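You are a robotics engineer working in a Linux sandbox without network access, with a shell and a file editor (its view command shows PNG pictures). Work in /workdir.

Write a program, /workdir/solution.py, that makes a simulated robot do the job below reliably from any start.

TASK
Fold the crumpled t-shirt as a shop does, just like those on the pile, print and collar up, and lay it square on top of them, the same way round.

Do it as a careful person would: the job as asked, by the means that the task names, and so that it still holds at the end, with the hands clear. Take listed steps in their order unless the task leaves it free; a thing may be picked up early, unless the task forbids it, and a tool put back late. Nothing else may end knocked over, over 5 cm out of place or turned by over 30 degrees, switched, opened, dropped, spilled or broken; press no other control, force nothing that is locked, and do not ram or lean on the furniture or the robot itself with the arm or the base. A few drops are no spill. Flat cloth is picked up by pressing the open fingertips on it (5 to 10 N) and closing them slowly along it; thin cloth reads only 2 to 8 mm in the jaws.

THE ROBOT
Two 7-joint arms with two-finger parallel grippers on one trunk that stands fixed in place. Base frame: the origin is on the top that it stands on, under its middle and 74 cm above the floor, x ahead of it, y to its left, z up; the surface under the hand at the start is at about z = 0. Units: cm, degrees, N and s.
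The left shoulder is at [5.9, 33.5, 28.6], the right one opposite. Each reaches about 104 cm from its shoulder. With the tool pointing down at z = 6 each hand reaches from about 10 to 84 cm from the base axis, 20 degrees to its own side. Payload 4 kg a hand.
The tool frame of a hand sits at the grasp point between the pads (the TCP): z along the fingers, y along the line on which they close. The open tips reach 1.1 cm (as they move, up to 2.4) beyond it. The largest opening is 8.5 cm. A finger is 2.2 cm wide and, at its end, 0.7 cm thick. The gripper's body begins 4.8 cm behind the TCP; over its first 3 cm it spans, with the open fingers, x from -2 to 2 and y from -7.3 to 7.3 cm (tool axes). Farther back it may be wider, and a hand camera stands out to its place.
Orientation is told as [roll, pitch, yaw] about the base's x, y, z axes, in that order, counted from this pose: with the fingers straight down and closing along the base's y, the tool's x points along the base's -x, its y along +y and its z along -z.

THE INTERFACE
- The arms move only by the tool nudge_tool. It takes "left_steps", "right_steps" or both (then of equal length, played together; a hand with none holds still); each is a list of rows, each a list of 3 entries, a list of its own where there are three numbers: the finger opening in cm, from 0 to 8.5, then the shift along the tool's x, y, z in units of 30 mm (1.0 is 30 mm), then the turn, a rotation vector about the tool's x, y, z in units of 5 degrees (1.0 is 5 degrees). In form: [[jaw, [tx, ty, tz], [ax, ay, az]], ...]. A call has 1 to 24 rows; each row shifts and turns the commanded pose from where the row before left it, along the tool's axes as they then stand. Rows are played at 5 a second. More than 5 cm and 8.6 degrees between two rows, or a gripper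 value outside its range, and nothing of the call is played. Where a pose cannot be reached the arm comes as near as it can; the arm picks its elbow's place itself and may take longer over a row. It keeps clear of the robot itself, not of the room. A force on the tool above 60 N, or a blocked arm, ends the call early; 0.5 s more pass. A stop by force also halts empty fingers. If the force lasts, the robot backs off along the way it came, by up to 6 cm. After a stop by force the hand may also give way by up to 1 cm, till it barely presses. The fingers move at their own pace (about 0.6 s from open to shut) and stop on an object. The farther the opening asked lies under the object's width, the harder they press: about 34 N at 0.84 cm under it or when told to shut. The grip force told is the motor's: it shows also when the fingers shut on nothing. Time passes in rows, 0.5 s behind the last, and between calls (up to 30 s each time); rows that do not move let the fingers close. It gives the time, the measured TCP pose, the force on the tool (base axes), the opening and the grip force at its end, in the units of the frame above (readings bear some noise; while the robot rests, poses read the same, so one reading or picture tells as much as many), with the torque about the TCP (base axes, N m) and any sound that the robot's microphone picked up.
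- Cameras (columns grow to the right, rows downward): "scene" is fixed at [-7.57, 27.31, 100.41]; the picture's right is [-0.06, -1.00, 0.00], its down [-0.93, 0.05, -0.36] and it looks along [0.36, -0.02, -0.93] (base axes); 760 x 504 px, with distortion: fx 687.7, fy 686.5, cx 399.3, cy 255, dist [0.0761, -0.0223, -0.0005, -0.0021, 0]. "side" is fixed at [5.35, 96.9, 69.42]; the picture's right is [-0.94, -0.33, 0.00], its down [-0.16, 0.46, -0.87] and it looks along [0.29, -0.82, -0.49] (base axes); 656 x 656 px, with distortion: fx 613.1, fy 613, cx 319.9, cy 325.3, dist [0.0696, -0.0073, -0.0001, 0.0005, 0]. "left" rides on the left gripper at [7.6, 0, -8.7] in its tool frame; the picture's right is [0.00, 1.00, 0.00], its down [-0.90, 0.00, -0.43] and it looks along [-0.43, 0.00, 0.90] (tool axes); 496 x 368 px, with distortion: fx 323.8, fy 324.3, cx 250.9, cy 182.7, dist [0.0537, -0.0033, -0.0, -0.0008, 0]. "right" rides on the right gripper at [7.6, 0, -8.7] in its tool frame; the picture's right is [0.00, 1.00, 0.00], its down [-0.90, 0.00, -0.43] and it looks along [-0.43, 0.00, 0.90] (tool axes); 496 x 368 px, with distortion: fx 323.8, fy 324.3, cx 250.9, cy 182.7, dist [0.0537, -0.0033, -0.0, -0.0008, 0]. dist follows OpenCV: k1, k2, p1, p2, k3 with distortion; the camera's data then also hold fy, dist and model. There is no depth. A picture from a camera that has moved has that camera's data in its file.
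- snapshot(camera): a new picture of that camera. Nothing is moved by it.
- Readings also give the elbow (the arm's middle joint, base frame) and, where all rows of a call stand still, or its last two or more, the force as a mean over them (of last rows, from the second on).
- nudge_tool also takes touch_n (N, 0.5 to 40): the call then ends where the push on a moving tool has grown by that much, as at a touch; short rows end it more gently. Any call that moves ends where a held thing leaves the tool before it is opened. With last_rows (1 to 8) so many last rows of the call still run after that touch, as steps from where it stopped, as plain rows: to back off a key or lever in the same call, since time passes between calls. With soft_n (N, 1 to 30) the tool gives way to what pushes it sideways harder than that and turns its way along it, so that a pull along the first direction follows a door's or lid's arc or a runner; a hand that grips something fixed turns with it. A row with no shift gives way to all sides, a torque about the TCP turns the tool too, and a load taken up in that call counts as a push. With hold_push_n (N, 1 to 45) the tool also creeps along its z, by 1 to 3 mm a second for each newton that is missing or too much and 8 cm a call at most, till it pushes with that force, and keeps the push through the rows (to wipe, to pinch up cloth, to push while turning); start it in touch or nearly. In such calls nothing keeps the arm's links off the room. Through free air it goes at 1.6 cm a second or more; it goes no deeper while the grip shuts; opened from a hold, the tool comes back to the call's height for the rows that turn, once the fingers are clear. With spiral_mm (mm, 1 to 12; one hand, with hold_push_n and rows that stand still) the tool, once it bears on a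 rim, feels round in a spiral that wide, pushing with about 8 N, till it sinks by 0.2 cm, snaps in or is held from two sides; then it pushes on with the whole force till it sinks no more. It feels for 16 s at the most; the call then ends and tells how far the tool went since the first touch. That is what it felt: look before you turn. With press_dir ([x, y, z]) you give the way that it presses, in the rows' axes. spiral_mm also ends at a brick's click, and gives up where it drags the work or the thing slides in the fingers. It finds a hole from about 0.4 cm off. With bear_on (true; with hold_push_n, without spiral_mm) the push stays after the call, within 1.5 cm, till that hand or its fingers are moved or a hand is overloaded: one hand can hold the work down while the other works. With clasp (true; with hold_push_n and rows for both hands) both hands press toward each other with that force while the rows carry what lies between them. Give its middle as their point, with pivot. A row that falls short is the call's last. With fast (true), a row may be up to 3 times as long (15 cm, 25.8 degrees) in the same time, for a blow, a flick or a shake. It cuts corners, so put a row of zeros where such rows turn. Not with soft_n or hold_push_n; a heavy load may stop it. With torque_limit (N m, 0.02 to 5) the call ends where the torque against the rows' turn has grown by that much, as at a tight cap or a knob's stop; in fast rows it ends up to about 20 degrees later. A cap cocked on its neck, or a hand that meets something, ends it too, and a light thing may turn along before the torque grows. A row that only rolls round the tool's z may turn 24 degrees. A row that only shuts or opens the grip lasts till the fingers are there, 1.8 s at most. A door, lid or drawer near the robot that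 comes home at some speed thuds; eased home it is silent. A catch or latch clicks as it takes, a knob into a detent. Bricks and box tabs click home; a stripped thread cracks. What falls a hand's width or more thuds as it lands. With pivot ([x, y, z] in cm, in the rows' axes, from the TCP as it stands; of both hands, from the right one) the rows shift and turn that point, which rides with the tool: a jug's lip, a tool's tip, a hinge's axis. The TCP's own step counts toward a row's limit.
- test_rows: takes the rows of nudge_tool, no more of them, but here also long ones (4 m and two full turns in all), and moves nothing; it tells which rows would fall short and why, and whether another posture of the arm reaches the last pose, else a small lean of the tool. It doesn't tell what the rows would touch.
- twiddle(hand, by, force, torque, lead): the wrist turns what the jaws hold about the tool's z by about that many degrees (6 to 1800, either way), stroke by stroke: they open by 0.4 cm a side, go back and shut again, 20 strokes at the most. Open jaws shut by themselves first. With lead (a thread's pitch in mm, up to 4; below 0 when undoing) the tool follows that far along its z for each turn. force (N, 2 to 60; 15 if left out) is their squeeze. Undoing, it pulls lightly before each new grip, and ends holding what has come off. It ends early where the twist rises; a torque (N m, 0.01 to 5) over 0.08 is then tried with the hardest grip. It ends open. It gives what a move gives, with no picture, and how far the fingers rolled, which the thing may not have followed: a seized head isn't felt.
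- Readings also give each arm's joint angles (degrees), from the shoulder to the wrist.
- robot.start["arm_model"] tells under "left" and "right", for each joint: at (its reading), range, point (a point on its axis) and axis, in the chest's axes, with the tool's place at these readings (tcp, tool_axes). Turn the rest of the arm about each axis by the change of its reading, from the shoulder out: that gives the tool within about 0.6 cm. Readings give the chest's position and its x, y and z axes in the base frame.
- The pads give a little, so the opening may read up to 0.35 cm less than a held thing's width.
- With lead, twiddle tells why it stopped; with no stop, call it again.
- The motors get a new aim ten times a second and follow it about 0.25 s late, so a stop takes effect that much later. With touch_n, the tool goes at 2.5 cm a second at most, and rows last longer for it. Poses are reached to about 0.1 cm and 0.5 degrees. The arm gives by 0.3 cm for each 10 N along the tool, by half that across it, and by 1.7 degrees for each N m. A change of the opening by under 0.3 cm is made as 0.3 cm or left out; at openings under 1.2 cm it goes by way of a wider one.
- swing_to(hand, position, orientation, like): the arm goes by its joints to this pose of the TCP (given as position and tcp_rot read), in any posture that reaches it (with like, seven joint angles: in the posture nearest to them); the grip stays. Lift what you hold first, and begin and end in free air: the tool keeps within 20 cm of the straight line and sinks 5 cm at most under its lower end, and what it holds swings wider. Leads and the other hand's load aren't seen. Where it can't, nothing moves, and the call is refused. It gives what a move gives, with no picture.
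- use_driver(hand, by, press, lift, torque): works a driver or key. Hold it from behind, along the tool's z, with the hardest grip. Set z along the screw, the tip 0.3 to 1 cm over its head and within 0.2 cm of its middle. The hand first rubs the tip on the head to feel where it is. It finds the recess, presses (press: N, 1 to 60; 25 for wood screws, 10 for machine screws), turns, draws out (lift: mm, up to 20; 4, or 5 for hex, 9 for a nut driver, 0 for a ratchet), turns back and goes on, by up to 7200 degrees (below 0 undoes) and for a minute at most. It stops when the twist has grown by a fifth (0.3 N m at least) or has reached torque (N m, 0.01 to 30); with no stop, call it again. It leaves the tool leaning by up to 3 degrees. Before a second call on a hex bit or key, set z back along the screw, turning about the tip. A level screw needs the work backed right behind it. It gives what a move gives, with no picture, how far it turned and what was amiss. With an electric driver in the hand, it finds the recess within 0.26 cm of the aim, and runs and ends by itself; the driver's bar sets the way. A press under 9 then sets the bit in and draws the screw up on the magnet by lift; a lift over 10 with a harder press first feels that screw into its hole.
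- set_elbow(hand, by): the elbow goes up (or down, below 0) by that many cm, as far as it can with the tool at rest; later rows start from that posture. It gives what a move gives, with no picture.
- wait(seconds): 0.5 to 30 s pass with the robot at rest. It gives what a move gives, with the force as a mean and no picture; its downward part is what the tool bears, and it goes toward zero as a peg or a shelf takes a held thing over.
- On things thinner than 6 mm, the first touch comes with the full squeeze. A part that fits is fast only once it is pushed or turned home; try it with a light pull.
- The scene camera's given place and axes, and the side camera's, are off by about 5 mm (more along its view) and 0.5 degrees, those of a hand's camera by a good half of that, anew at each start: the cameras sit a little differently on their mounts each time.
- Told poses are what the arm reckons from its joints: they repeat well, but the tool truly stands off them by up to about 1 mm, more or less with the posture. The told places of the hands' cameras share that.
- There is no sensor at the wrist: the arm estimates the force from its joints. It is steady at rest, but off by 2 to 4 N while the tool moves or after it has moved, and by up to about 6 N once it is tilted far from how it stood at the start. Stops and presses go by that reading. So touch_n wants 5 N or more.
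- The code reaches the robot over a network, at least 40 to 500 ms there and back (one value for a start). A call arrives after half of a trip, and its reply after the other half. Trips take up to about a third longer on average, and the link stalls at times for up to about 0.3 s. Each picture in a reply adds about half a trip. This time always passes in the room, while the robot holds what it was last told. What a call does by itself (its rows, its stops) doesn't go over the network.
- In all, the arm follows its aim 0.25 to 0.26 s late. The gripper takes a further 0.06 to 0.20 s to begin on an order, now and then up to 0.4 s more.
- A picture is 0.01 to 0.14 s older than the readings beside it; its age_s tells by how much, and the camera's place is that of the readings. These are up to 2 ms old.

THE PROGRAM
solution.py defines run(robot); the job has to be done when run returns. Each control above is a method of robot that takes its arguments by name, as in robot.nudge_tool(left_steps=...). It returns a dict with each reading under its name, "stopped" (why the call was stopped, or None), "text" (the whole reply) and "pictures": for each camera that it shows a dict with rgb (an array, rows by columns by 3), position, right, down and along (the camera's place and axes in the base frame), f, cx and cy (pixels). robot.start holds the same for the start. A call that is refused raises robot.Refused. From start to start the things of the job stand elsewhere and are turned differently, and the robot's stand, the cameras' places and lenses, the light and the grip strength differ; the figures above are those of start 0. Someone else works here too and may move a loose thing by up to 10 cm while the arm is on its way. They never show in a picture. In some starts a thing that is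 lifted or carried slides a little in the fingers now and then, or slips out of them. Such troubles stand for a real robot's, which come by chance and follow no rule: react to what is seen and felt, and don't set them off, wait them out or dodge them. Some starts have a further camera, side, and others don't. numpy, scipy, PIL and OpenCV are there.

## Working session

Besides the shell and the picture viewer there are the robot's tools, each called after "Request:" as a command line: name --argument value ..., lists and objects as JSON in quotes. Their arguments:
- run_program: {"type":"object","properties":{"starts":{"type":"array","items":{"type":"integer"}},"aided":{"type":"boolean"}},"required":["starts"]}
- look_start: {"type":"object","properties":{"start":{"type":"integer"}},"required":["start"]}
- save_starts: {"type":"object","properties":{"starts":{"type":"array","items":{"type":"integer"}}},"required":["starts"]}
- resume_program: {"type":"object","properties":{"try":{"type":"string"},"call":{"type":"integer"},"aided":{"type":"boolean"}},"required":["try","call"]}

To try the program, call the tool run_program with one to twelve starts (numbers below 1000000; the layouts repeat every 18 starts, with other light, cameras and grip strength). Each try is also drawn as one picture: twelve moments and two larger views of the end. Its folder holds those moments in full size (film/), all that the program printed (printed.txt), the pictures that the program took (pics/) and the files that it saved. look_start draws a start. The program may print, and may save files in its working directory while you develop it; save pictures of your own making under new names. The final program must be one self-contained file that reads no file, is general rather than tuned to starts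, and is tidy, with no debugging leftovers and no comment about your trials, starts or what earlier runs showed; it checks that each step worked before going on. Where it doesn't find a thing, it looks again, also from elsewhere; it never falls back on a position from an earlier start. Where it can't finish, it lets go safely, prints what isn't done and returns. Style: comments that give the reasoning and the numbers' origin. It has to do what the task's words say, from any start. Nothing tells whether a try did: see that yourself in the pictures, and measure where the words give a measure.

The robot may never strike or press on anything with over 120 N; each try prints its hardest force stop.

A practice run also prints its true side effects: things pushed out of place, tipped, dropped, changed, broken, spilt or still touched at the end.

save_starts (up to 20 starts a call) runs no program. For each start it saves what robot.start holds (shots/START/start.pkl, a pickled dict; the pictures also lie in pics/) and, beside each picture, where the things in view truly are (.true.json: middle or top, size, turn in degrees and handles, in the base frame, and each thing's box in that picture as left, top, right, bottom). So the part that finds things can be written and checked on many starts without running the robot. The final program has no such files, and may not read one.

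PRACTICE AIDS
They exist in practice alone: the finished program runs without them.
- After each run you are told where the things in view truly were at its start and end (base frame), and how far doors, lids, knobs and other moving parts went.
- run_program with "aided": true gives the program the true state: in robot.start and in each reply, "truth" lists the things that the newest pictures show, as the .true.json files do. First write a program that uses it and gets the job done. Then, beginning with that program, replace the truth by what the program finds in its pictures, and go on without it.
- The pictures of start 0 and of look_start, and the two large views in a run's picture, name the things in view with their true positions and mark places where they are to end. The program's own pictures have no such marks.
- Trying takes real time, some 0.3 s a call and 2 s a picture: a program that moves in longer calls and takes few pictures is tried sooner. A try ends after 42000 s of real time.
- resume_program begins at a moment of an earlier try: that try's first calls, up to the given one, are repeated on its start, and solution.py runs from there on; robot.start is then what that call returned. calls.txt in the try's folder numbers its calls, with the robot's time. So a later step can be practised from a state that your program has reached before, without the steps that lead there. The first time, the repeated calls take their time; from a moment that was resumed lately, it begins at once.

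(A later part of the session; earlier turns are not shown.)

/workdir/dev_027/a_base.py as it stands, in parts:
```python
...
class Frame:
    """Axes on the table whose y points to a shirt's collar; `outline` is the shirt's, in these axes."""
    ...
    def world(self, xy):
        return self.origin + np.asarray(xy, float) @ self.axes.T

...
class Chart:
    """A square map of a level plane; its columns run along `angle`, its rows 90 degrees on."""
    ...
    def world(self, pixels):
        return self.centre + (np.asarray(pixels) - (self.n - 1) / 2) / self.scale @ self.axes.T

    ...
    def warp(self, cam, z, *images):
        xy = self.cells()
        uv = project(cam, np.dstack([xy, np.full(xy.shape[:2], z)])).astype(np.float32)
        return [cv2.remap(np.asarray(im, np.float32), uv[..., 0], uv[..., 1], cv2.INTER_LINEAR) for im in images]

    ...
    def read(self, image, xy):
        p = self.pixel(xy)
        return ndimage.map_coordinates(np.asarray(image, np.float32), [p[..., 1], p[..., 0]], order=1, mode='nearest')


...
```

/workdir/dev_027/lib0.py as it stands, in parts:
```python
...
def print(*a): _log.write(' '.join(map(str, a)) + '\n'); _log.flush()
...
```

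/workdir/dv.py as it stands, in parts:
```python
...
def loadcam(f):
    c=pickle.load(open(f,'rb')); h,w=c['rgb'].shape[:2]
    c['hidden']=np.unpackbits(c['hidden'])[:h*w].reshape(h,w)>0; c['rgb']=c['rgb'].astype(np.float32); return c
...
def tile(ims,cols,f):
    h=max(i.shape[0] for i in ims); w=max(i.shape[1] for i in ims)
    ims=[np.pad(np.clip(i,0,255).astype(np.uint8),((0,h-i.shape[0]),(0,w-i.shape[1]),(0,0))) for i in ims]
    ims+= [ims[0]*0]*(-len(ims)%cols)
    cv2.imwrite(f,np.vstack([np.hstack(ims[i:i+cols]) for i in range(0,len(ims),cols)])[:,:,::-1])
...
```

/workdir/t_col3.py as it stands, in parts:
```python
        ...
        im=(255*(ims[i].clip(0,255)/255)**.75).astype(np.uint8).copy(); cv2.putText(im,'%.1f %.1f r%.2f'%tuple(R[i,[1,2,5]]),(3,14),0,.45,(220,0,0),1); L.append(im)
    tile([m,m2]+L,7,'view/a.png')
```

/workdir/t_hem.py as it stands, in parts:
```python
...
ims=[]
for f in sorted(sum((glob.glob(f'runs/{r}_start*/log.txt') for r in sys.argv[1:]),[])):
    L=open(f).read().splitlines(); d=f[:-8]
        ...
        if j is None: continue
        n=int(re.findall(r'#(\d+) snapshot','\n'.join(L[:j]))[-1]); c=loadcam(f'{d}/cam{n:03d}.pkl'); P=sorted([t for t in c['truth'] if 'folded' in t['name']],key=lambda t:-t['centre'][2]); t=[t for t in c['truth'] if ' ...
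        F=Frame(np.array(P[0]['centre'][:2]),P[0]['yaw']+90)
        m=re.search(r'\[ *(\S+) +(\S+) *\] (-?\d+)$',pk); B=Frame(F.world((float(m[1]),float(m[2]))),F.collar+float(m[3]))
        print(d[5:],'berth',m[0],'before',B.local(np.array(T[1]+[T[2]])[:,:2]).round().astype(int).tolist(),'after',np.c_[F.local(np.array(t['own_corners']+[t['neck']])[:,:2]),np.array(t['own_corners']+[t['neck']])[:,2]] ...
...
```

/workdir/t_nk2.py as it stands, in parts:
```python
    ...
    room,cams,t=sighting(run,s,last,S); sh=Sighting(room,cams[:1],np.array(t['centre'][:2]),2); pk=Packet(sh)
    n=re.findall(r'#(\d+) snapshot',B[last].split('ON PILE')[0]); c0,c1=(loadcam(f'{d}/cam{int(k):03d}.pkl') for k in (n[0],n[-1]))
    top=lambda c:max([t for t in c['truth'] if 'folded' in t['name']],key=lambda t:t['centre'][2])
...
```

View /workdir/runs/027_start54/film.png

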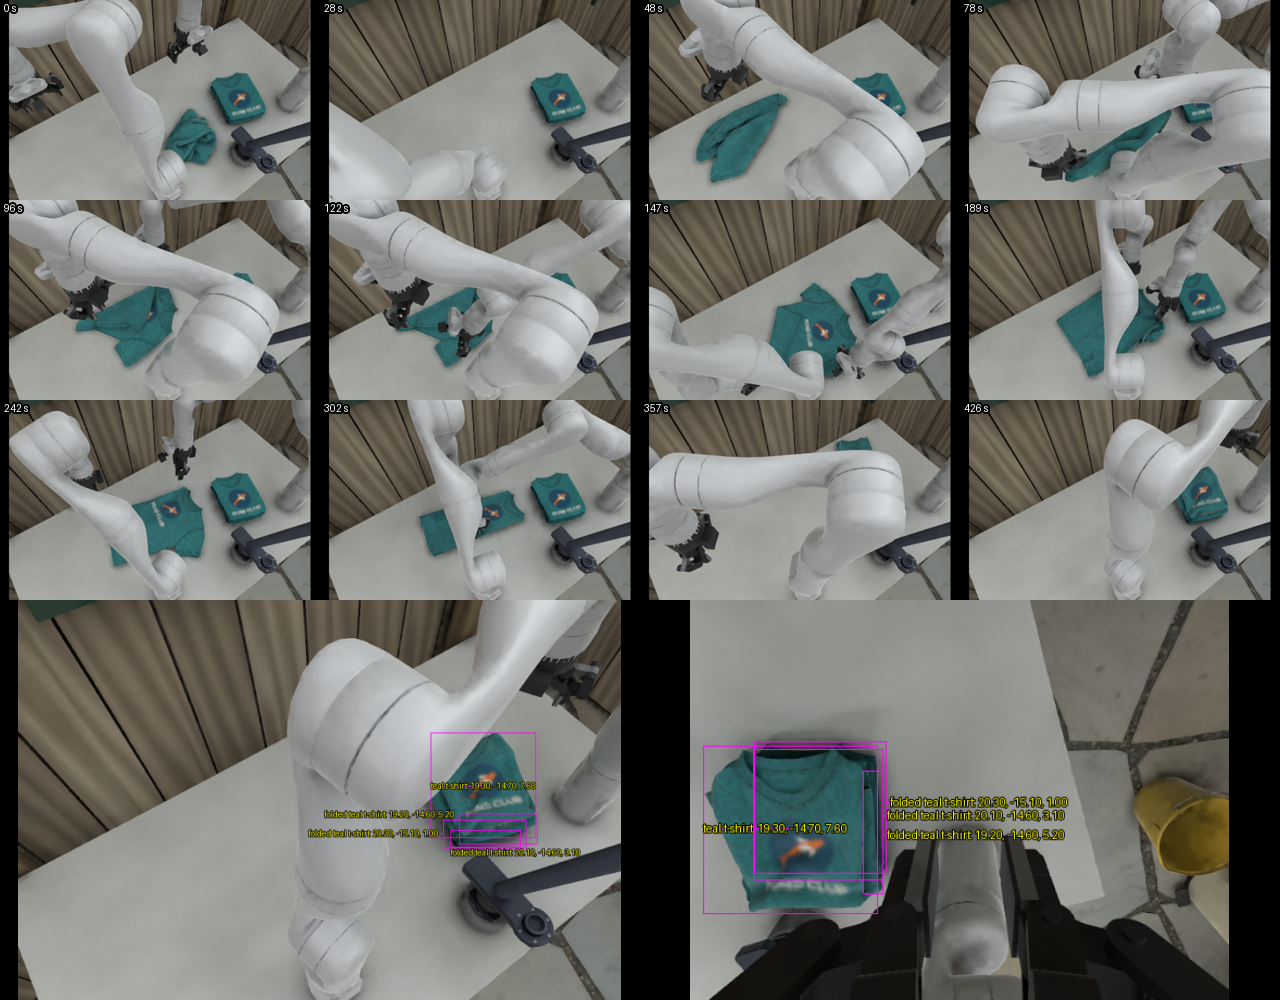

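```bash
cd /workdir && python3 - <<'E'
from dv import *
ims=[]
for s in (54,56,57,58,60,62,63,64,66,69):
    c=loadcam(sorted(glob.glob(f'runs/027_start{s}/cam*.pkl'))[-1]); P=sorted([t for t in c['truth'] if 'folded' in t['name']],key=lambda t:-t['centre'][2])
    ch=Chart(P[0]['centre'][:2],14,14,P[0]['yaw']); im=ch.warp(c,8,c['rgb'])[0]; g=im[...,1].astype(float)
    m=np.median(g[120:270,120:270]); g=np.clip((g/m-0.55)/0.7*255,0,255).astype(np.uint8); im=np.dstack([g]*3)[::-1].copy()
    cv2.putText(im,str(s),(3,14),0,.5,(255,0,0),1); ims.append(im)
tile(ims,5,'view/a.png')
E
ls runs/027_start54 runs/027_start54/film | head -60
```

```text
runs/027_start54:
calls.txt
cam002.pkl
cam014.pkl
cam031.pkl
cam034.pkl
cam049.pkl
cam053.pkl
cam065.pkl
cam079.pkl
cam083.pkl
cam094.pkl
cam106.pkl
cam115.pkl
cam117.pkl
cam134.pkl
film
film.png
log.txt
pics
printed.txt
solution.py

runs/027_start54/film:
00_0s.png
01_28s.png
02_48s.png
03_78s.png
04_96s.png
05_122s.png
06_147s.png
07_189s.png
08_242s.png
09_302s.png
10_357s.png
11_426s.png
```

View /workdir/view/a.png

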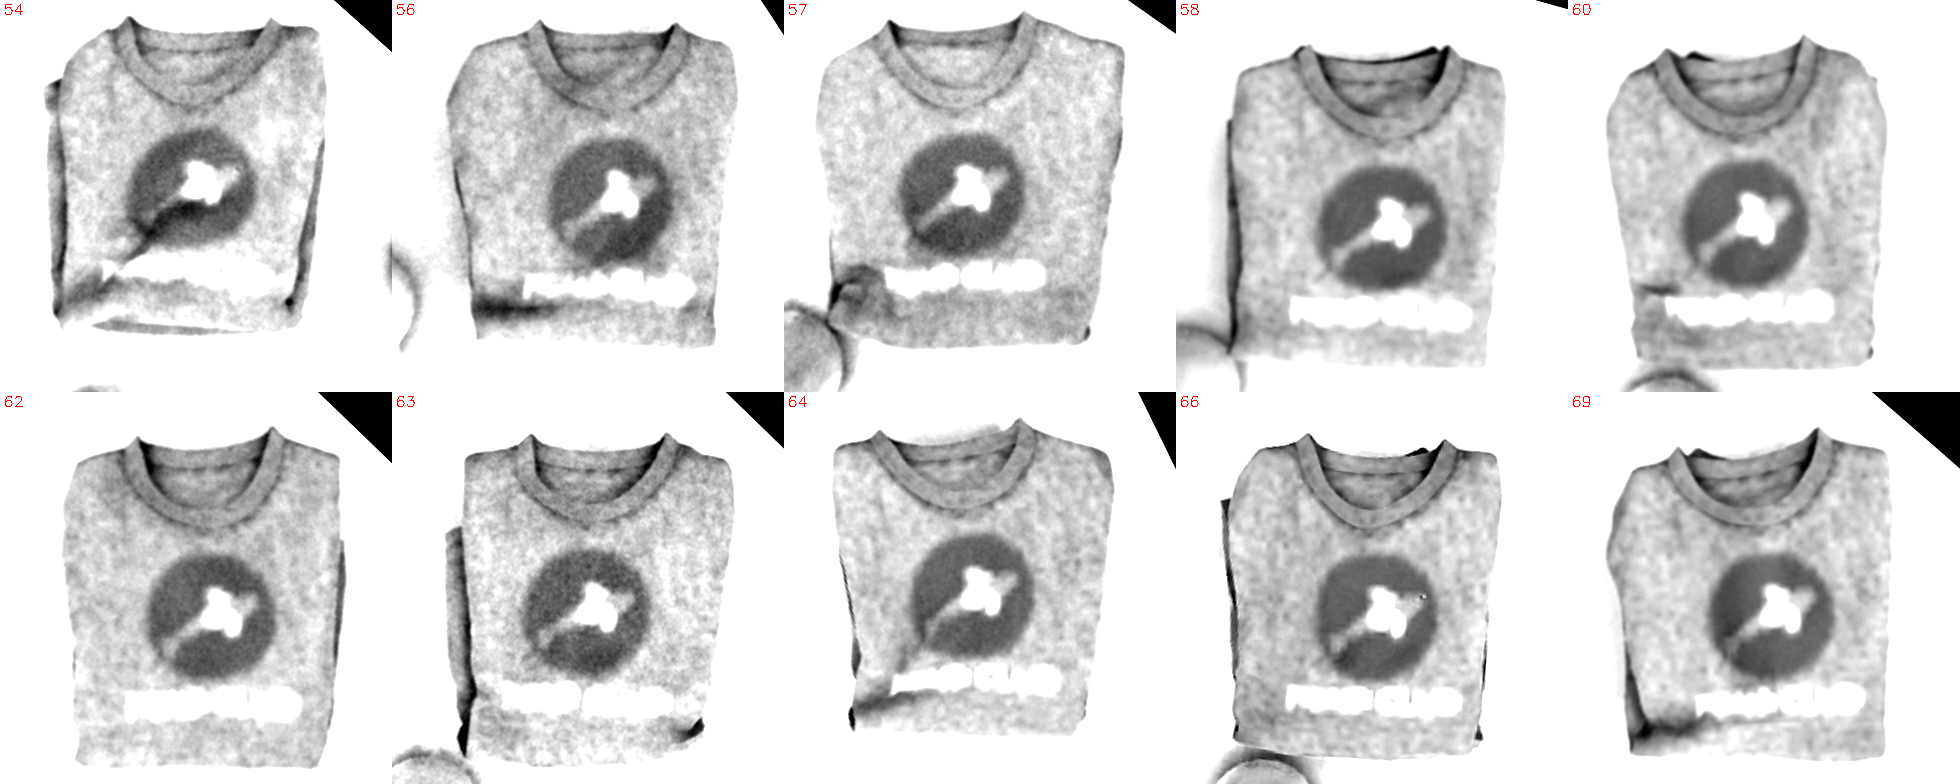

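```bash
cd /workdir && cat > t_ridge.py <<'E'
# t_ridge.py RUNS: packet before the climb (top row) and on the pile (bottom row), contrast raised
from dv import *
import re,sys,ast
def view(c,xy,yaw,z,label):
    ch=Chart(xy,14,10,yaw); im=ch.warp(c,z,c['rgb'])[0]; g=im[...,1].astype(float)
    m=np.median(g[80:200,80:200]); g=np.clip((g/m-0.55)/0.7*255,0,255).astype(np.uint8); im=np.dstack([g]*3)[::-1].copy()
    cv2.putText(im,label,(3,14),0,.45,(255,0,0),1); return im
top,bot=[],[]
for f in sorted(sum((glob.glob(f'runs/{r}_start*/log.txt') for r in sys.argv[1:]),[])):
    L=open(f).read().splitlines(); d=f[:-8]
    for i,l in enumerate(L):
        if not l.startswith('CLIMB'): continue
        j=next((j for j in range(i,len(L)) if L[j].startswith(('ON PILE','FAULT'))),None)
        if j is None: continue
        k=max(k for k in range(i) if L[k].startswith('PACKET')); pk=L[k]
        n=int(re.findall(r'#(\d+) snapshot','\n'.join(L[:j]))[-1]); c=loadcam(f'{d}/cam{n:03d}.pkl'); P=sorted([t for t in c['truth'] if 'folded' in t['name']],key=lambda t:-t['centre'][2])
        F=Frame(np.array(P[0]['centre'][:2]),P[0]['yaw']+90)
        m=re.search(r'\[ *(\S+) +(\S+) *\] (-?\d+)$',pk); B=Frame(F.world((float(m[1]),float(m[2]))),F.collar+float(m[3]))
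        n0=int(re.findall(r'#(\d+) snapshot','\n'.join(L[:k]))[-1]); c0=loadcam(f'{d}/cam{n0:03d}.pkl')
        top.append(view(c0,B.origin,B.collar-90,2,d[5:]+' '+m[0])); bot.append(view(c,F.origin,F.collar-90,8,d[5:]))
        ends=[x for x in L[i:j] if re.match(r' +(left|right) \[',x)]
        print(d[5:],'collar',round(F.collar),l[6:])
ims=[]
for a in range(0,len(top),7):
    t,b=top[a:a+7],bot[a:a+7]; pad=[np.zeros_like(t[0])]*(7-len(t)); ims+=t+pad+b+pad
tile(ims,7,'view/a.png')
E
python3 t_ridge.py 027
```

```text
027_start54 collar -18 ['right', 'left'] strain 5.2 slack 0.0 [[[2.0, 8.0], [0.0, 9.0]], [[-5.0, -6.0], [-18.0, 9.0]]]
027_start56 collar -3 ['left', 'right'] strain 15.8 slack 0.1 [[[12.0, 47.0], [36.0, 27.0]], [[-0.0, 0.0], [-9.0, 0.0]]]
027_start56 collar -3 ['left', 'right'] strain 15.6 slack 0.1 [[[2.0, 32.0], [45.0, 27.0]], [[5.0, 7.0], [-9.0, 0.0]]]
027_start57 collar 34 ['left', 'right'] strain 5.7 slack 0.4 [[[0.0, -0.0], [18.0, 9.0]], [[5.0, -6.0], [0.0, -9.0]]]
027_start57 collar 35 ['left', 'right'] strain 6.9 slack 1.0 [[[-1.0, 8.0], [27.0, 9.0]], [[-0.0, 0.0], [0.0, -9.0]]]
027_start58 collar -15 ['left', 'right'] strain 19.3 slack 0.5 [[[14.0, 46.0], [54.0, 27.0]], [[0.0, 0.0], [-27.0, 0.0]]]
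027_start60 collar 20 ['left', 'right'] strain 4.2 slack 1.0 [[[0.0, -0.0], [9.0, 9.0]], [[2.0, -8.0], [-9.0, -27.0]]]
027_start62 collar 74 ['left', 'right'] strain 2.7 slack 0.8 [[[-8.0, 1.0], [-9.0, 9.0]], [[-0.0, 0.0], [0.0, -9.0]]]
027_start63 collar 14 ['left', 'right'] strain 7.2 slack 0.5 [[[0.0, 8.0], [27.0, 9.0]], [[-0.0, 0.0], [0.0, -9.0]]]
027_start64 collar 64 ['left', 'right'] strain 5.3 slack 1.1 [[[0.0, -0.0], [0.0, 27.0]], [[7.0, -3.0], [0.0, -9.0]]]
027_start65 collar 67 ['left', 'right'] strain 6.4 slack 1.1 [[[-14.0, 8.0], [-27.0, 27.0]], [[7.0, -4.0], [-9.0, -9.0]]]
027_start66 collar 8 ['left', 'right'] strain 6.0 slack 0.9 [[[2.0, 8.0], [18.0, 18.0]], [[0.0, 0.0], [0.0, -18.0]]]
027_start69 collar -19 ['left', 'right'] strain 13.9 slack 0.2 [[[10.0, 47.0], [27.0, 27.0]], [[0.0, 0.0], [-9.0, 0.0]]]
```

View /workdir/view/a.png

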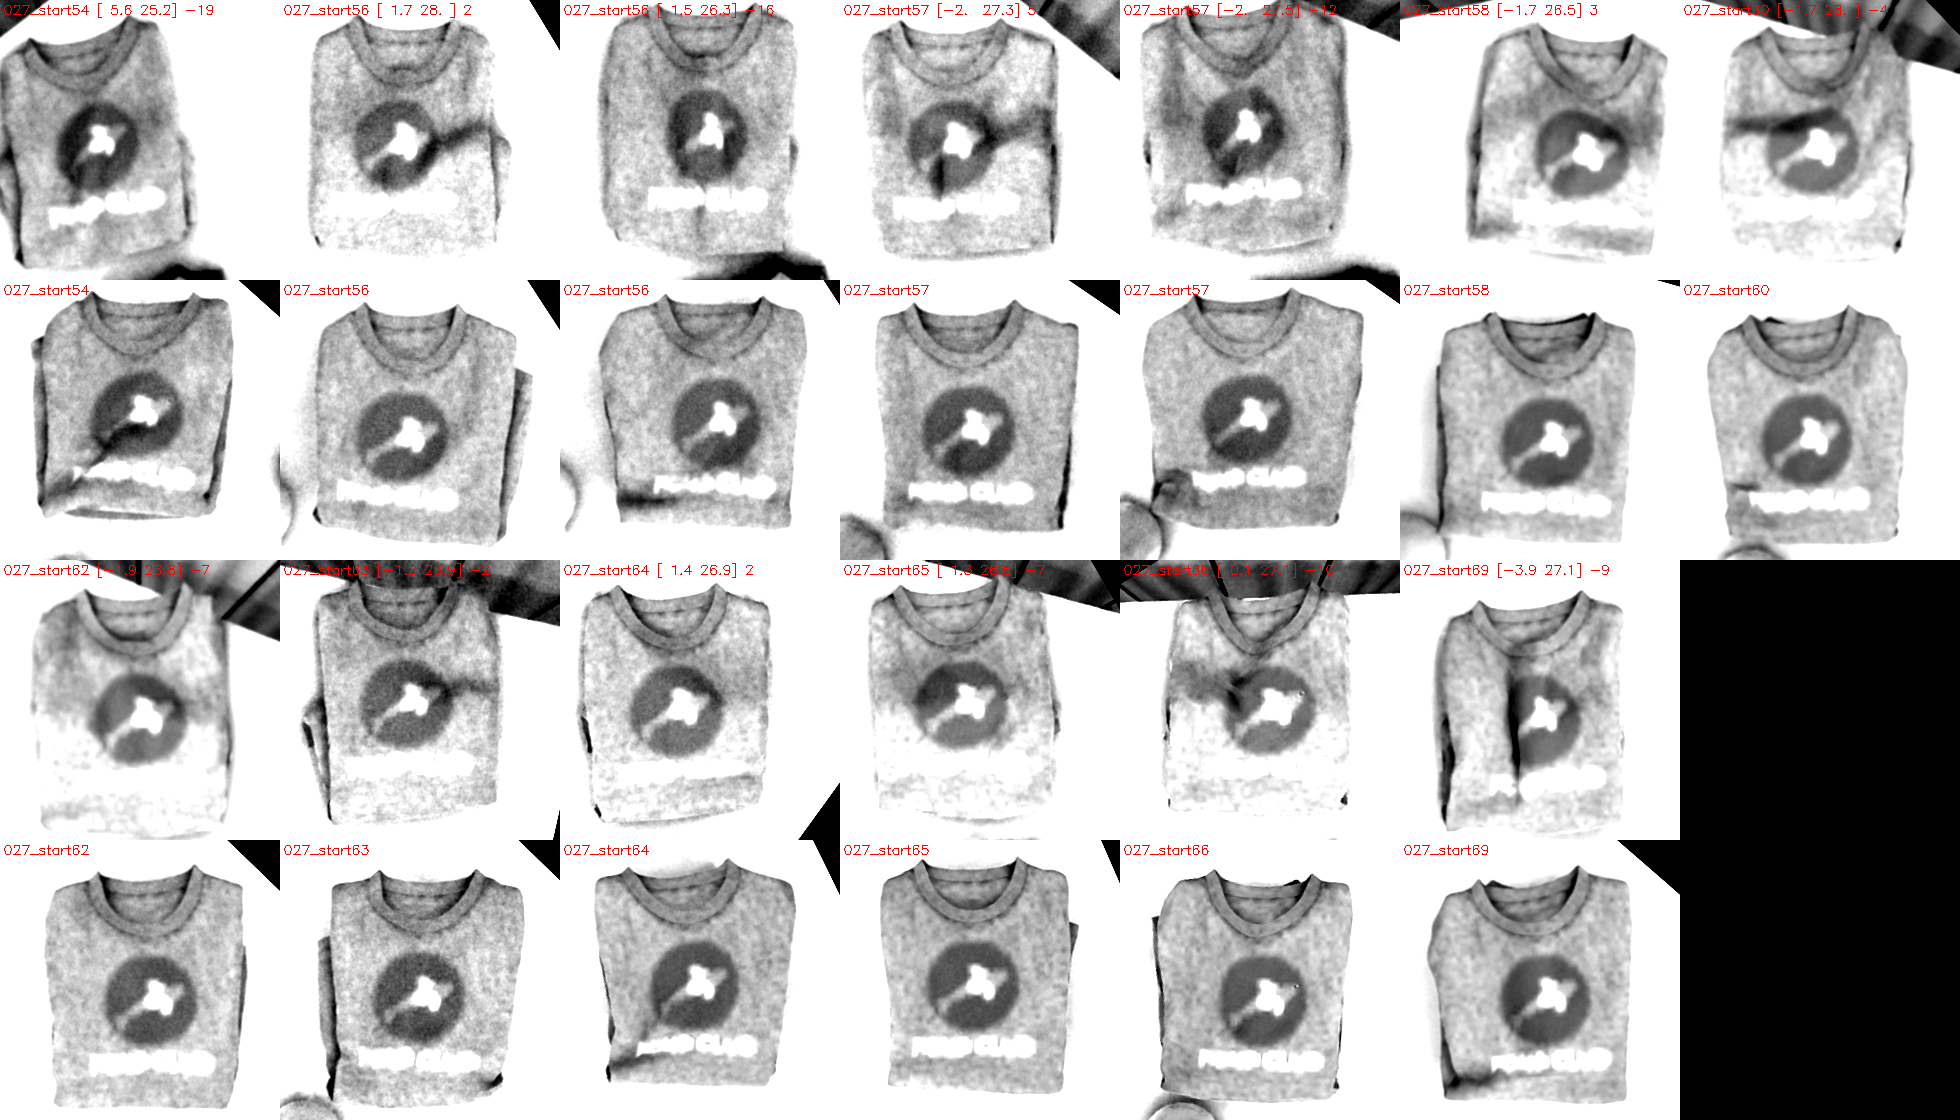

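```bash
cd /workdir && for s in 54 64 69 66 62; do echo "=== $s"; awk '/^CLIMB/{f=1} f' runs/027_start$s/log.txt | grep -v truth | awk '/hold_push/{g=1} g' | head -24 | cut -c1-170; done
```

```text
=== 54
   #126 nudge_tool {'right_steps': 7, 'left_steps': 7, 'hold_push_n': 7} t=402.0 real=2875 
        left [32.17, -25.2, 3.64] [-0.3, -7.7, 46.9] F [-1.2, 1.4, 7.1] gap 0.47 33.3 q [69, 62, -1, 54, 9, 67, 60]
        right [38.67, -12.83, 3.09] [-0.3, 8.1, 76.9] F [0.1, 0.0, 7.0] gap 0.61 14.1 q [39, 39, 4, 113, 6, 35, -143]
   #127 nudge_tool {'right_steps': 21, 'left_steps': 21} t=407.1 real=3021 
        left [8.53, -17.49, 9.61] [-20.2, -3.0, 54.9] F [1.2, 1.9, 6.7] gap 0.43 33.9 q [106, 37, 10, 102, 22, 37, 11]
        right [14.05, -4.89, 9.57] [4.0, 8.2, 113.8] F [-1.7, -1.6, 2.9] gap 0.5 33.4 q [67, 25, -11, 123, 9, 41, -152]
   #128 nudge_tool {'right_steps': 1, 'left_steps': 1} t=409.5 real=3090 
        left [8.56, -17.49, 9.72] [-20.2, -3.1, 54.9] F [-0.2, 1.8, 0.2] gap 2.38 0.0 q [106, 37, 10, 102, 22, 37, 11]
        right [13.98, -4.87, 9.68] [4.0, 8.2, 113.8] F [-0.5, -0.4, -0.9] gap 2.41 0.0 q [67, 25, -11, 123, 9, 41, -152]
   #129 nudge_tool {'right_steps': 2, 'left_steps': 2} t=410.9 real=3117 
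        left [7.01, -16.88, 15.2] [-19.7, -3.0, 54.9] F [0.6, 0.0, 0.6] gap 2.38 0.1 q [106, 31, 8, 99, 21, 46, 12]
        right [13.19, -4.24, 15.51] [3.9, 8.0, 113.8] F [0.7, 0.5, -1.0] gap 2.41 0.0 q [67, 18, -12, 118, 6, 53, -150]
   #130 swing_to {'hand': 'right', 'like': [-20.0, -10.0, 0.0, 100.0, 0.0, 90.0, 0.0]} t=419.8 real=3124 
        right [28.63, -41.2, 39.07] [-0.2, 0.2, 159.9] F [1.2, -0.5, -0.3] gap 2.41 0.1 q [-18, -10, 2, 100, 0, 90, 0]
   #131 swing_to {'hand': 'left', 'like': [80.0, 10.0, 0.0, 95.0, 0.0, 75.0, -3.0]} t=422.2 real=3125 
        left [12.54, -4.06, 30.93] [0.1, 0.2, 103.3] F [-0.3, 1.9, -0.4] gap 2.38 0.0 q [78, 10, -2, 95, 0, 75, -3]
   #132 swing_to {'hand': 'left', 'like': [78.0, 6.0, 0.0, 84.0, 6.0, 73.0, -19.0]} t=424.2 real=3127 
        left [17.98, -10.31, 40.97] [0.1, 17.5, 119.8] F [0.5, -0.9, 0.9] gap 2.38 0.1 q [78, 6, 0, 84, 5, 74, -18]
   #133 nudge_tool {'left_steps': 1} t=425.9 real=3128 
        left [17.96, -10.3, 40.95] [0.0, 17.5, 120.1] F [-0.2, -1.3, 1.2] gap 8.53 0.1 q [78, 6, 0, 84, 6, 74, -19]
   #134 snapshot {'camera': 'left'} t=None real=3129 
ON PILE [0.4 0.5] turn -2.0 over [ 0.9 -0.6] [0.4 0.4]
FAULT None
SEE end [{'name': 'teal t-shirt', 'centre': [19.3, -14.7, 7.6], 'corners': [[12.4, -2.8, 8.9], [8.3, -19.1, 7.3], [27.2, -26.6, 8.0], [31.2, -9.1, 6.0]], 'top_z': 10.1, '
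=== 64
   #126 nudge_tool {'left_steps': 7, 'right_steps': 7, 'hold_push_n': 7} t=434.2 real=3456 
        left [37.55, -25.68, 3.25] [-0.2, -0.3, -6.3] F [1.0, -0.7, 7.0] gap 0.65 14.6 q [61, 64, -2, 50, 2, 66, 124]
        right [50.06, -30.49, 3.15] [-0.1, -7.8, 158.9] F [-0.1, -0.5, 7.1] gap 0.49 33.1 q [0, 44, -1, 99, -3, 44, -20]
   #127 nudge_tool {'left_steps': 20, 'right_steps': 20} t=439.3 real=3550 
        left [25.68, -46.73, 9.57] [-26.5, -6.1, -12.1] F [1.2, -0.9, 6.1] gap 0.51 33.0 q [71, 66, -8, 40, 0, 48, 121]
        right [37.76, -54.68, 9.69] [-7.9, -4.6, 151.6] F [-2.4, -0.5, 4.6] gap 0.43 33.0 q [-36, 31, 6, 110, -14, 46, 22]
   #128 nudge_tool {'left_steps': 1, 'right_steps': 1} t=441.6 real=3598 
        left [25.52, -46.72, 9.62] [-26.6, -6.1, -12.2] F [0.9, -0.8, 4.0] gap 2.43 0.1 q [71, 66, -8, 41, 0, 47, 121]
        right [37.76, -54.71, 9.68] [-7.9, -4.6, 151.7] F [-1.1, -1.9, 0.0] gap 2.35 0.0 q [-36, 31, 6, 110, -14, 46, 22]
   #129 nudge_tool {'left_steps': 2, 'right_steps': 2} t=443.0 real=3618 
        left [25.27, -46.47, 14.47] [-25.9, -5.8, -12.3] F [0.8, -0.2, -0.1] gap 2.43 0.0 q [71, 64, -8, 37, 0, 55, 120]
        right [37.25, -55.77, 15.54] [-7.9, -4.5, 151.6] F [-1.1, -0.3, 0.5] gap 2.35 0.2 q [-36, 25, 7, 106, -12, 56, 21]
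   #130 swing_to {'hand': 'left', 'like': [30.0, -10.0, 0.0, 100.0, 0.0, 90.0, 0.0]} t=450.5 real=3626 
        left [26.86, 20.95, 39.02] [0.1, 0.3, 150.0] F [0.8, -0.4, 0.9] gap 2.43 0.1 q [28, -10, -1, 100, 0, 90, 1]
   #131 swing_to {'hand': 'right', 'like': [-32.0, -18.0, 0.0, 104.0, -9.0, 78.0, 33.0]} t=453.6 real=3628 
        right [31.1, -42.83, 40.88] [-0.2, 17.7, 179.8] F [-1.1, -1.4, 0.7] gap 2.35 0.1 q [-31, -18, 1, 105, -9, 78, 32]
   #132 nudge_tool {'right_steps': 1} t=455.3 real=3629 
        right [31.12, -42.86, 40.85] [-0.2, 17.6, 179.7] F [-1.1, -1.5, 0.7] gap 8.48 0.0 q [-31, -18, 1, 105, -9, 78, 32]
   #133 snapshot {'camera': 'right'} t=None real=3629 
ON PILE [0.  0.2] turn 3.0 over [ 0.7 -0.6] [0.7 0.4]
FAULT None
SEE end [{'name': 'teal t-shirt', 'centre': [35.9, -43.4, 7.4], 'corners': [[31.3, -30.0, 8.0], [23.9, -48.8, 8.5], [38.1, -56.1, 7.2], [49.5, -38.8, 6.0]], 'top_z': 9.6,
=== 69
   #166 nudge_tool {'left_steps': 7, 'right_steps': 7, 'hold_push_n': 7} t=477.6 real=3640 
        left [36.69, -52.32, 2.71] [-0.6, 48.6, 77.7] F [3.5, 0.5, 9.1] gap 0.59 11.7 q [60, 84, -3, 23, -44, 42, 68]
        right [30.33, -65.0, 3.24] [-0.2, 0.3, 63.2] F [-2.7, -0.4, 6.8] gap 0.53 21.6 q [-52, 37, 2, 115, -2, 27, -62]
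   #167 nudge_tool {'left_steps': 2} t=479.8 real=3678 
        left [36.7, -52.34, 2.82] [-0.9, 48.8, 77.5] F [1.7, -1.4, 2.1] gap 0.53 22.1 q [60, 84, -3, 24, -44, 41, 69]
   #168 nudge_tool {'left_steps': 22, 'right_steps': 22} t=484.8 real=3755 
        left [9.62, -48.71, 9.29] [27.1, 28.1, 91.6] F [1.5, -2.4, 9.2] gap 0.48 22.3 q [76, 72, 3, 32, -42, 61, 36]
        right [3.68, -62.53, 9.63] [-8.5, -3.2, 69.9] F [-1.7, -0.7, 0.9] gap 0.53 21.8 q [-104, 21, 0, 130, -17, 32, 8]
   #169 nudge_tool {'left_steps': 1, 'right_steps': 1} t=486.9 real=3789 
        left [9.62, -48.75, 9.46] [27.1, 28.1, 91.5] F [0.5, -0.9, 2.6] gap 2.44 0.0 q [76, 72, 3, 32, -41, 61, 35]
        right [3.7, -62.52, 9.63] [-8.4, -3.3, 69.9] F [-1.9, -1.2, 0.1] gap 2.41 0.0 q [-104, 21, 0, 130, -17, 32, 8]
   #170 nudge_tool {'left_steps': 2, 'right_steps': 2} t=488.6 real=3800 
        left [9.59, -47.45, 14.08] [27.3, 27.7, 91.7] F [0.7, -1.7, 1.4] gap 2.41 0.1 q [76, 67, 3, 35, -40, 63, 34]
        right [2.42, -62.31, 15.57] [-8.4, -3.3, 69.9] F [-1.1, 0.3, 0.4] gap 2.41 0.2 q [-104, 13, 3, 125, -13, 45, 6]
   #171 swing_to {'hand': 'left', 'like': [0.0, -10.0, 0.0, 100.0, 0.0, 90.0, 0.0]} t=494.6 real=3803 
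        left [30.11, 32.99, 39.0] [0.0, 0.1, -179.9] F [1.5, -0.8, -0.2] gap 2.41 0.2 q [0, -10, 0, 100, 0, 90, 0]
   #172 swing_to {'hand': 'right', 'like': [-80.0, -24.0, 0.0, 108.0, -6.0, 80.0, 20.0]} t=497.1 real=3805 
        right [13.1, -54.95, 41.04] [0.2, 17.7, 119.9] F [-0.5, -0.3, -0.5] gap 2.41 0.1 q [-77, -24, 2, 108, -5, 80, 19]
   #173 nudge_tool {'right_steps': 1} t=498.5 real=3805 
        right [13.05, -54.99, 41.01] [0.1, 17.6, 119.9] F [-0.6, 0.0, -0.7] gap 8.51 0.0 q [-77, -24, 2, 108, -5, 80, 19]
   #174 snapshot {'camera': 'right'} t=None real=3806 
ON PILE [1. 0.] turn 2.0 over [1.2 0.2] [0.2 0.9]
FAULT None
SEE end [{'name': 'teal t-shirt', 'centre': [14.7, -58.3, 7.5], 'corners': [[8.1, -46.6, 7.1], [2.2, -64.0, 8.0], [23.1, -71.4, 6.9], [27.3, -53.5, 8.2]], 'top_z': 9.8, '
=== 66
   #102 nudge_tool {'left_steps': 7, 'right_steps': 7, 'hold_push_n': 7} t=305.8 real=2326 
        left [43.6, -27.61, 3.28] [0.3, -8.3, -107.6] F [-0.4, -2.1, 7.5] gap 0.6 25.3 q [56, 67, 2, 43, -8, 65, -124]
        right [42.89, -40.89, 3.19] [-0.1, 0.3, 87.4] F [0.4, -1.1, 6.9] gap 0.6 26.3 q [-10, 36, 2, 120, -2, 24, -78]
   #103 nudge_tool {'left_steps': 21, 'right_steps': 21} t=310.6 real=2451 
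        left [16.81, -31.66, 9.85] [-7.0, -24.6, -119.4] F [-1.3, -4.5, 5.8] gap 0.6 26.0 q [64, 52, -11, 72, -19, 48, -117]
        right [17.12, -46.65, 9.83] [-1.2, -18.3, 94.2] F [0.6, 4.0, 4.1] gap 0.6 25.0 q [-51, 20, 17, 139, -19, 41, -2]
   #104 nudge_tool {'left_steps': 1, 'right_steps': 1} t=312.3 real=2500 
        left [16.78, -31.61, 9.88] [-6.9, -24.7, -119.2] F [-2.8, -2.3, 3.3] gap 2.39 0.1 q [64, 52, -11, 72, -20, 47, -117]
        right [17.1, -46.67, 9.79] [-1.3, -18.3, 94.2] F [0.7, 0.0, 1.4] gap 2.39 0.0 q [-51, 20, 17, 139, -19, 41, -1]
   #105 nudge_tool {'left_steps': 2, 'right_steps': 2} t=313.4 real=2521 
        left [16.51, -31.03, 15.26] [-7.1, -24.4, -119.6] F [-2.1, -1.3, 1.3] gap 2.39 0.2 q [64, 47, -10, 70, -19, 54, -120]
        right [16.16, -47.44, 15.74] [-1.4, -17.9, 94.6] F [-0.1, -1.2, -0.5] gap 2.39 0.1 q [-49, 9, 20, 134, -11, 55, -8]
   #106 swing_to {'hand': 'left', 'like': [0.0, -10.0, 0.0, 100.0, 0.0, 90.0, 0.0]} t=320.6 real=2528 
        left [30.11, 33.02, 39.02] [0.1, 0.3, -180.0] F [-0.6, -1.6, 1.1] gap 2.39 0.1 q [3, -10, 2, 100, 0, 90, 0]
   #107 swing_to {'hand': 'right', 'like': [-43.0, -33.0, 0.0, 110.0, -12.0, 90.0, 42.0]} t=323.9 real=2530 
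        right [20.84, -38.11, 41.25] [0.0, 17.6, 180.0] F [-0.7, -3.9, -0.2] gap 2.39 0.0 q [-42, -33, 1, 110, -11, 90, 41]
   #108 nudge_tool {'right_steps': 1} t=325.2 real=2531 
        right [20.84, -38.12, 41.22] [-0.1, 17.5, 179.9] F [-0.7, -3.7, -0.1] gap 8.51 0.1 q [-42, -33, 1, 110, -11, 90, 41]
   #109 snapshot {'camera': 'right'} t=None real=2531 
ON PILE [ 0.9 -0.8] turn -1.0 over [0.7 0.4] [ 0.2 -0.3]
FAULT None
SEE end [{'name': 'teal t-shirt', 'centre': [24.3, -38.9, 7.5], 'corners': [[33.3, -28.9, 8.0], [14.2, -30.9, 8.6], [16.3, -48.9, 7.5], [36.7, -46.9, 8.0]], 'top_z': 9.8,
=== 62
   #269 nudge_tool {'left_steps': 7, 'right_steps': 7, 'hold_push_n': 7} t=805.4 real=5869 
        left [35.58, -8.73, 3.31] [0.1, -7.9, -6.7] F [4.2, 1.9, 7.6] gap 0.64 28.7 q [60, 44, 3, 98, 8, 33, 122]
        right [48.09, -13.54, 3.4] [-0.2, 0.0, 158.1] F [-1.7, -0.7, 7.0] gap 0.6 31.0 q [25, 42, 1, 103, -2, 35, -45]
   #270 nudge_tool {'left_steps': 20, 'right_steps': 20} t=810.0 real=5944 
        left [31.71, -34.96, 9.92] [-8.7, -9.4, -1.8] F [6.4, 1.0, 3.7] gap 0.6 27.2 q [72, 60, 2, 47, 4, 61, 110]
        right [45.18, -39.74, 9.97] [-8.5, -2.9, 162.7] F [-3.4, 1.2, 3.7] gap 0.6 30.1 q [-16, 30, 0, 111, -13, 43, 9]
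   #271 nudge_tool {'left_steps': 1, 'right_steps': 1} t=811.2 real=5962 
        left [31.74, -34.87, 9.83] [-8.7, -9.4, -1.9] F [3.8, 0.3, 1.5] gap 2.39 0.2 q [72, 60, 2, 48, 4, 61, 110]
        right [45.26, -39.81, 9.96] [-8.5, -2.9, 162.8] F [-1.4, -0.1, 2.8] gap 2.39 0.1 q [-16, 30, 0, 111, -13, 43, 9]
   #272 nudge_tool {'left_steps': 2, 'right_steps': 2} t=812.3 real=5975 
        left [31.21, -35.51, 15.8] [-8.7, -9.5, -1.8] F [1.7, 1.5, 0.3] gap 2.39 0.0 q [73, 58, 2, 41, 4, 70, 110]
        right [44.95, -41.12, 16.02] [-8.5, -2.8, 162.7] F [1.4, 0.4, 0.2] gap 2.39 0.1 q [-17, 24, 2, 106, -11, 53, 8]
   #273 swing_to {'hand': 'left', 'like': [30.0, -10.0, 0.0, 100.0, 0.0, 90.0, 0.0]} t=818.9 real=5983 
        left [26.9, 20.97, 39.09] [0.1, 0.0, 150.1] F [1.9, -0.4, -0.4] gap 2.39 0.1 q [29, -10, -1, 100, 0, 90, 1]
   #274 swing_to {'hand': 'right', 'like': [-5.0, -11.0, 0.0, 100.0, -10.0, 77.0, 36.0]} t=821.3 real=5984 
        right [37.14, -30.21, 41.32] [0.2, 17.5, -150.2] F [0.6, 0.5, -0.5] gap 2.39 0.0 q [-4, -11, 0, 100, -10, 77, 35]
   #275 nudge_tool {'right_steps': 1} t=822.6 real=5985 
        right [37.17, -30.22, 41.29] [0.1, 17.4, -150.1] F [-1.2, 1.0, 1.5] gap 8.51 0.0 q [-4, -11, 0, 100, -10, 77, 36]
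   #276 snapshot {'camera': 'right'} t=None real=5986 
ON PILE [1.  0.1] turn -1.0 over [-0.1  0.2] [1.2 0.9]
FAULT None
SEE end [{'name': 'teal t-shirt', 'centre': [40.9, -29.2, 7.3], 'corners': [[35.1, -15.7, 7.4], [29.7, -36.7, 7.1], [46.2, -41.6, 6.5], [53.8, -20.3, 7.7]], 'top_z': 9.3,
```

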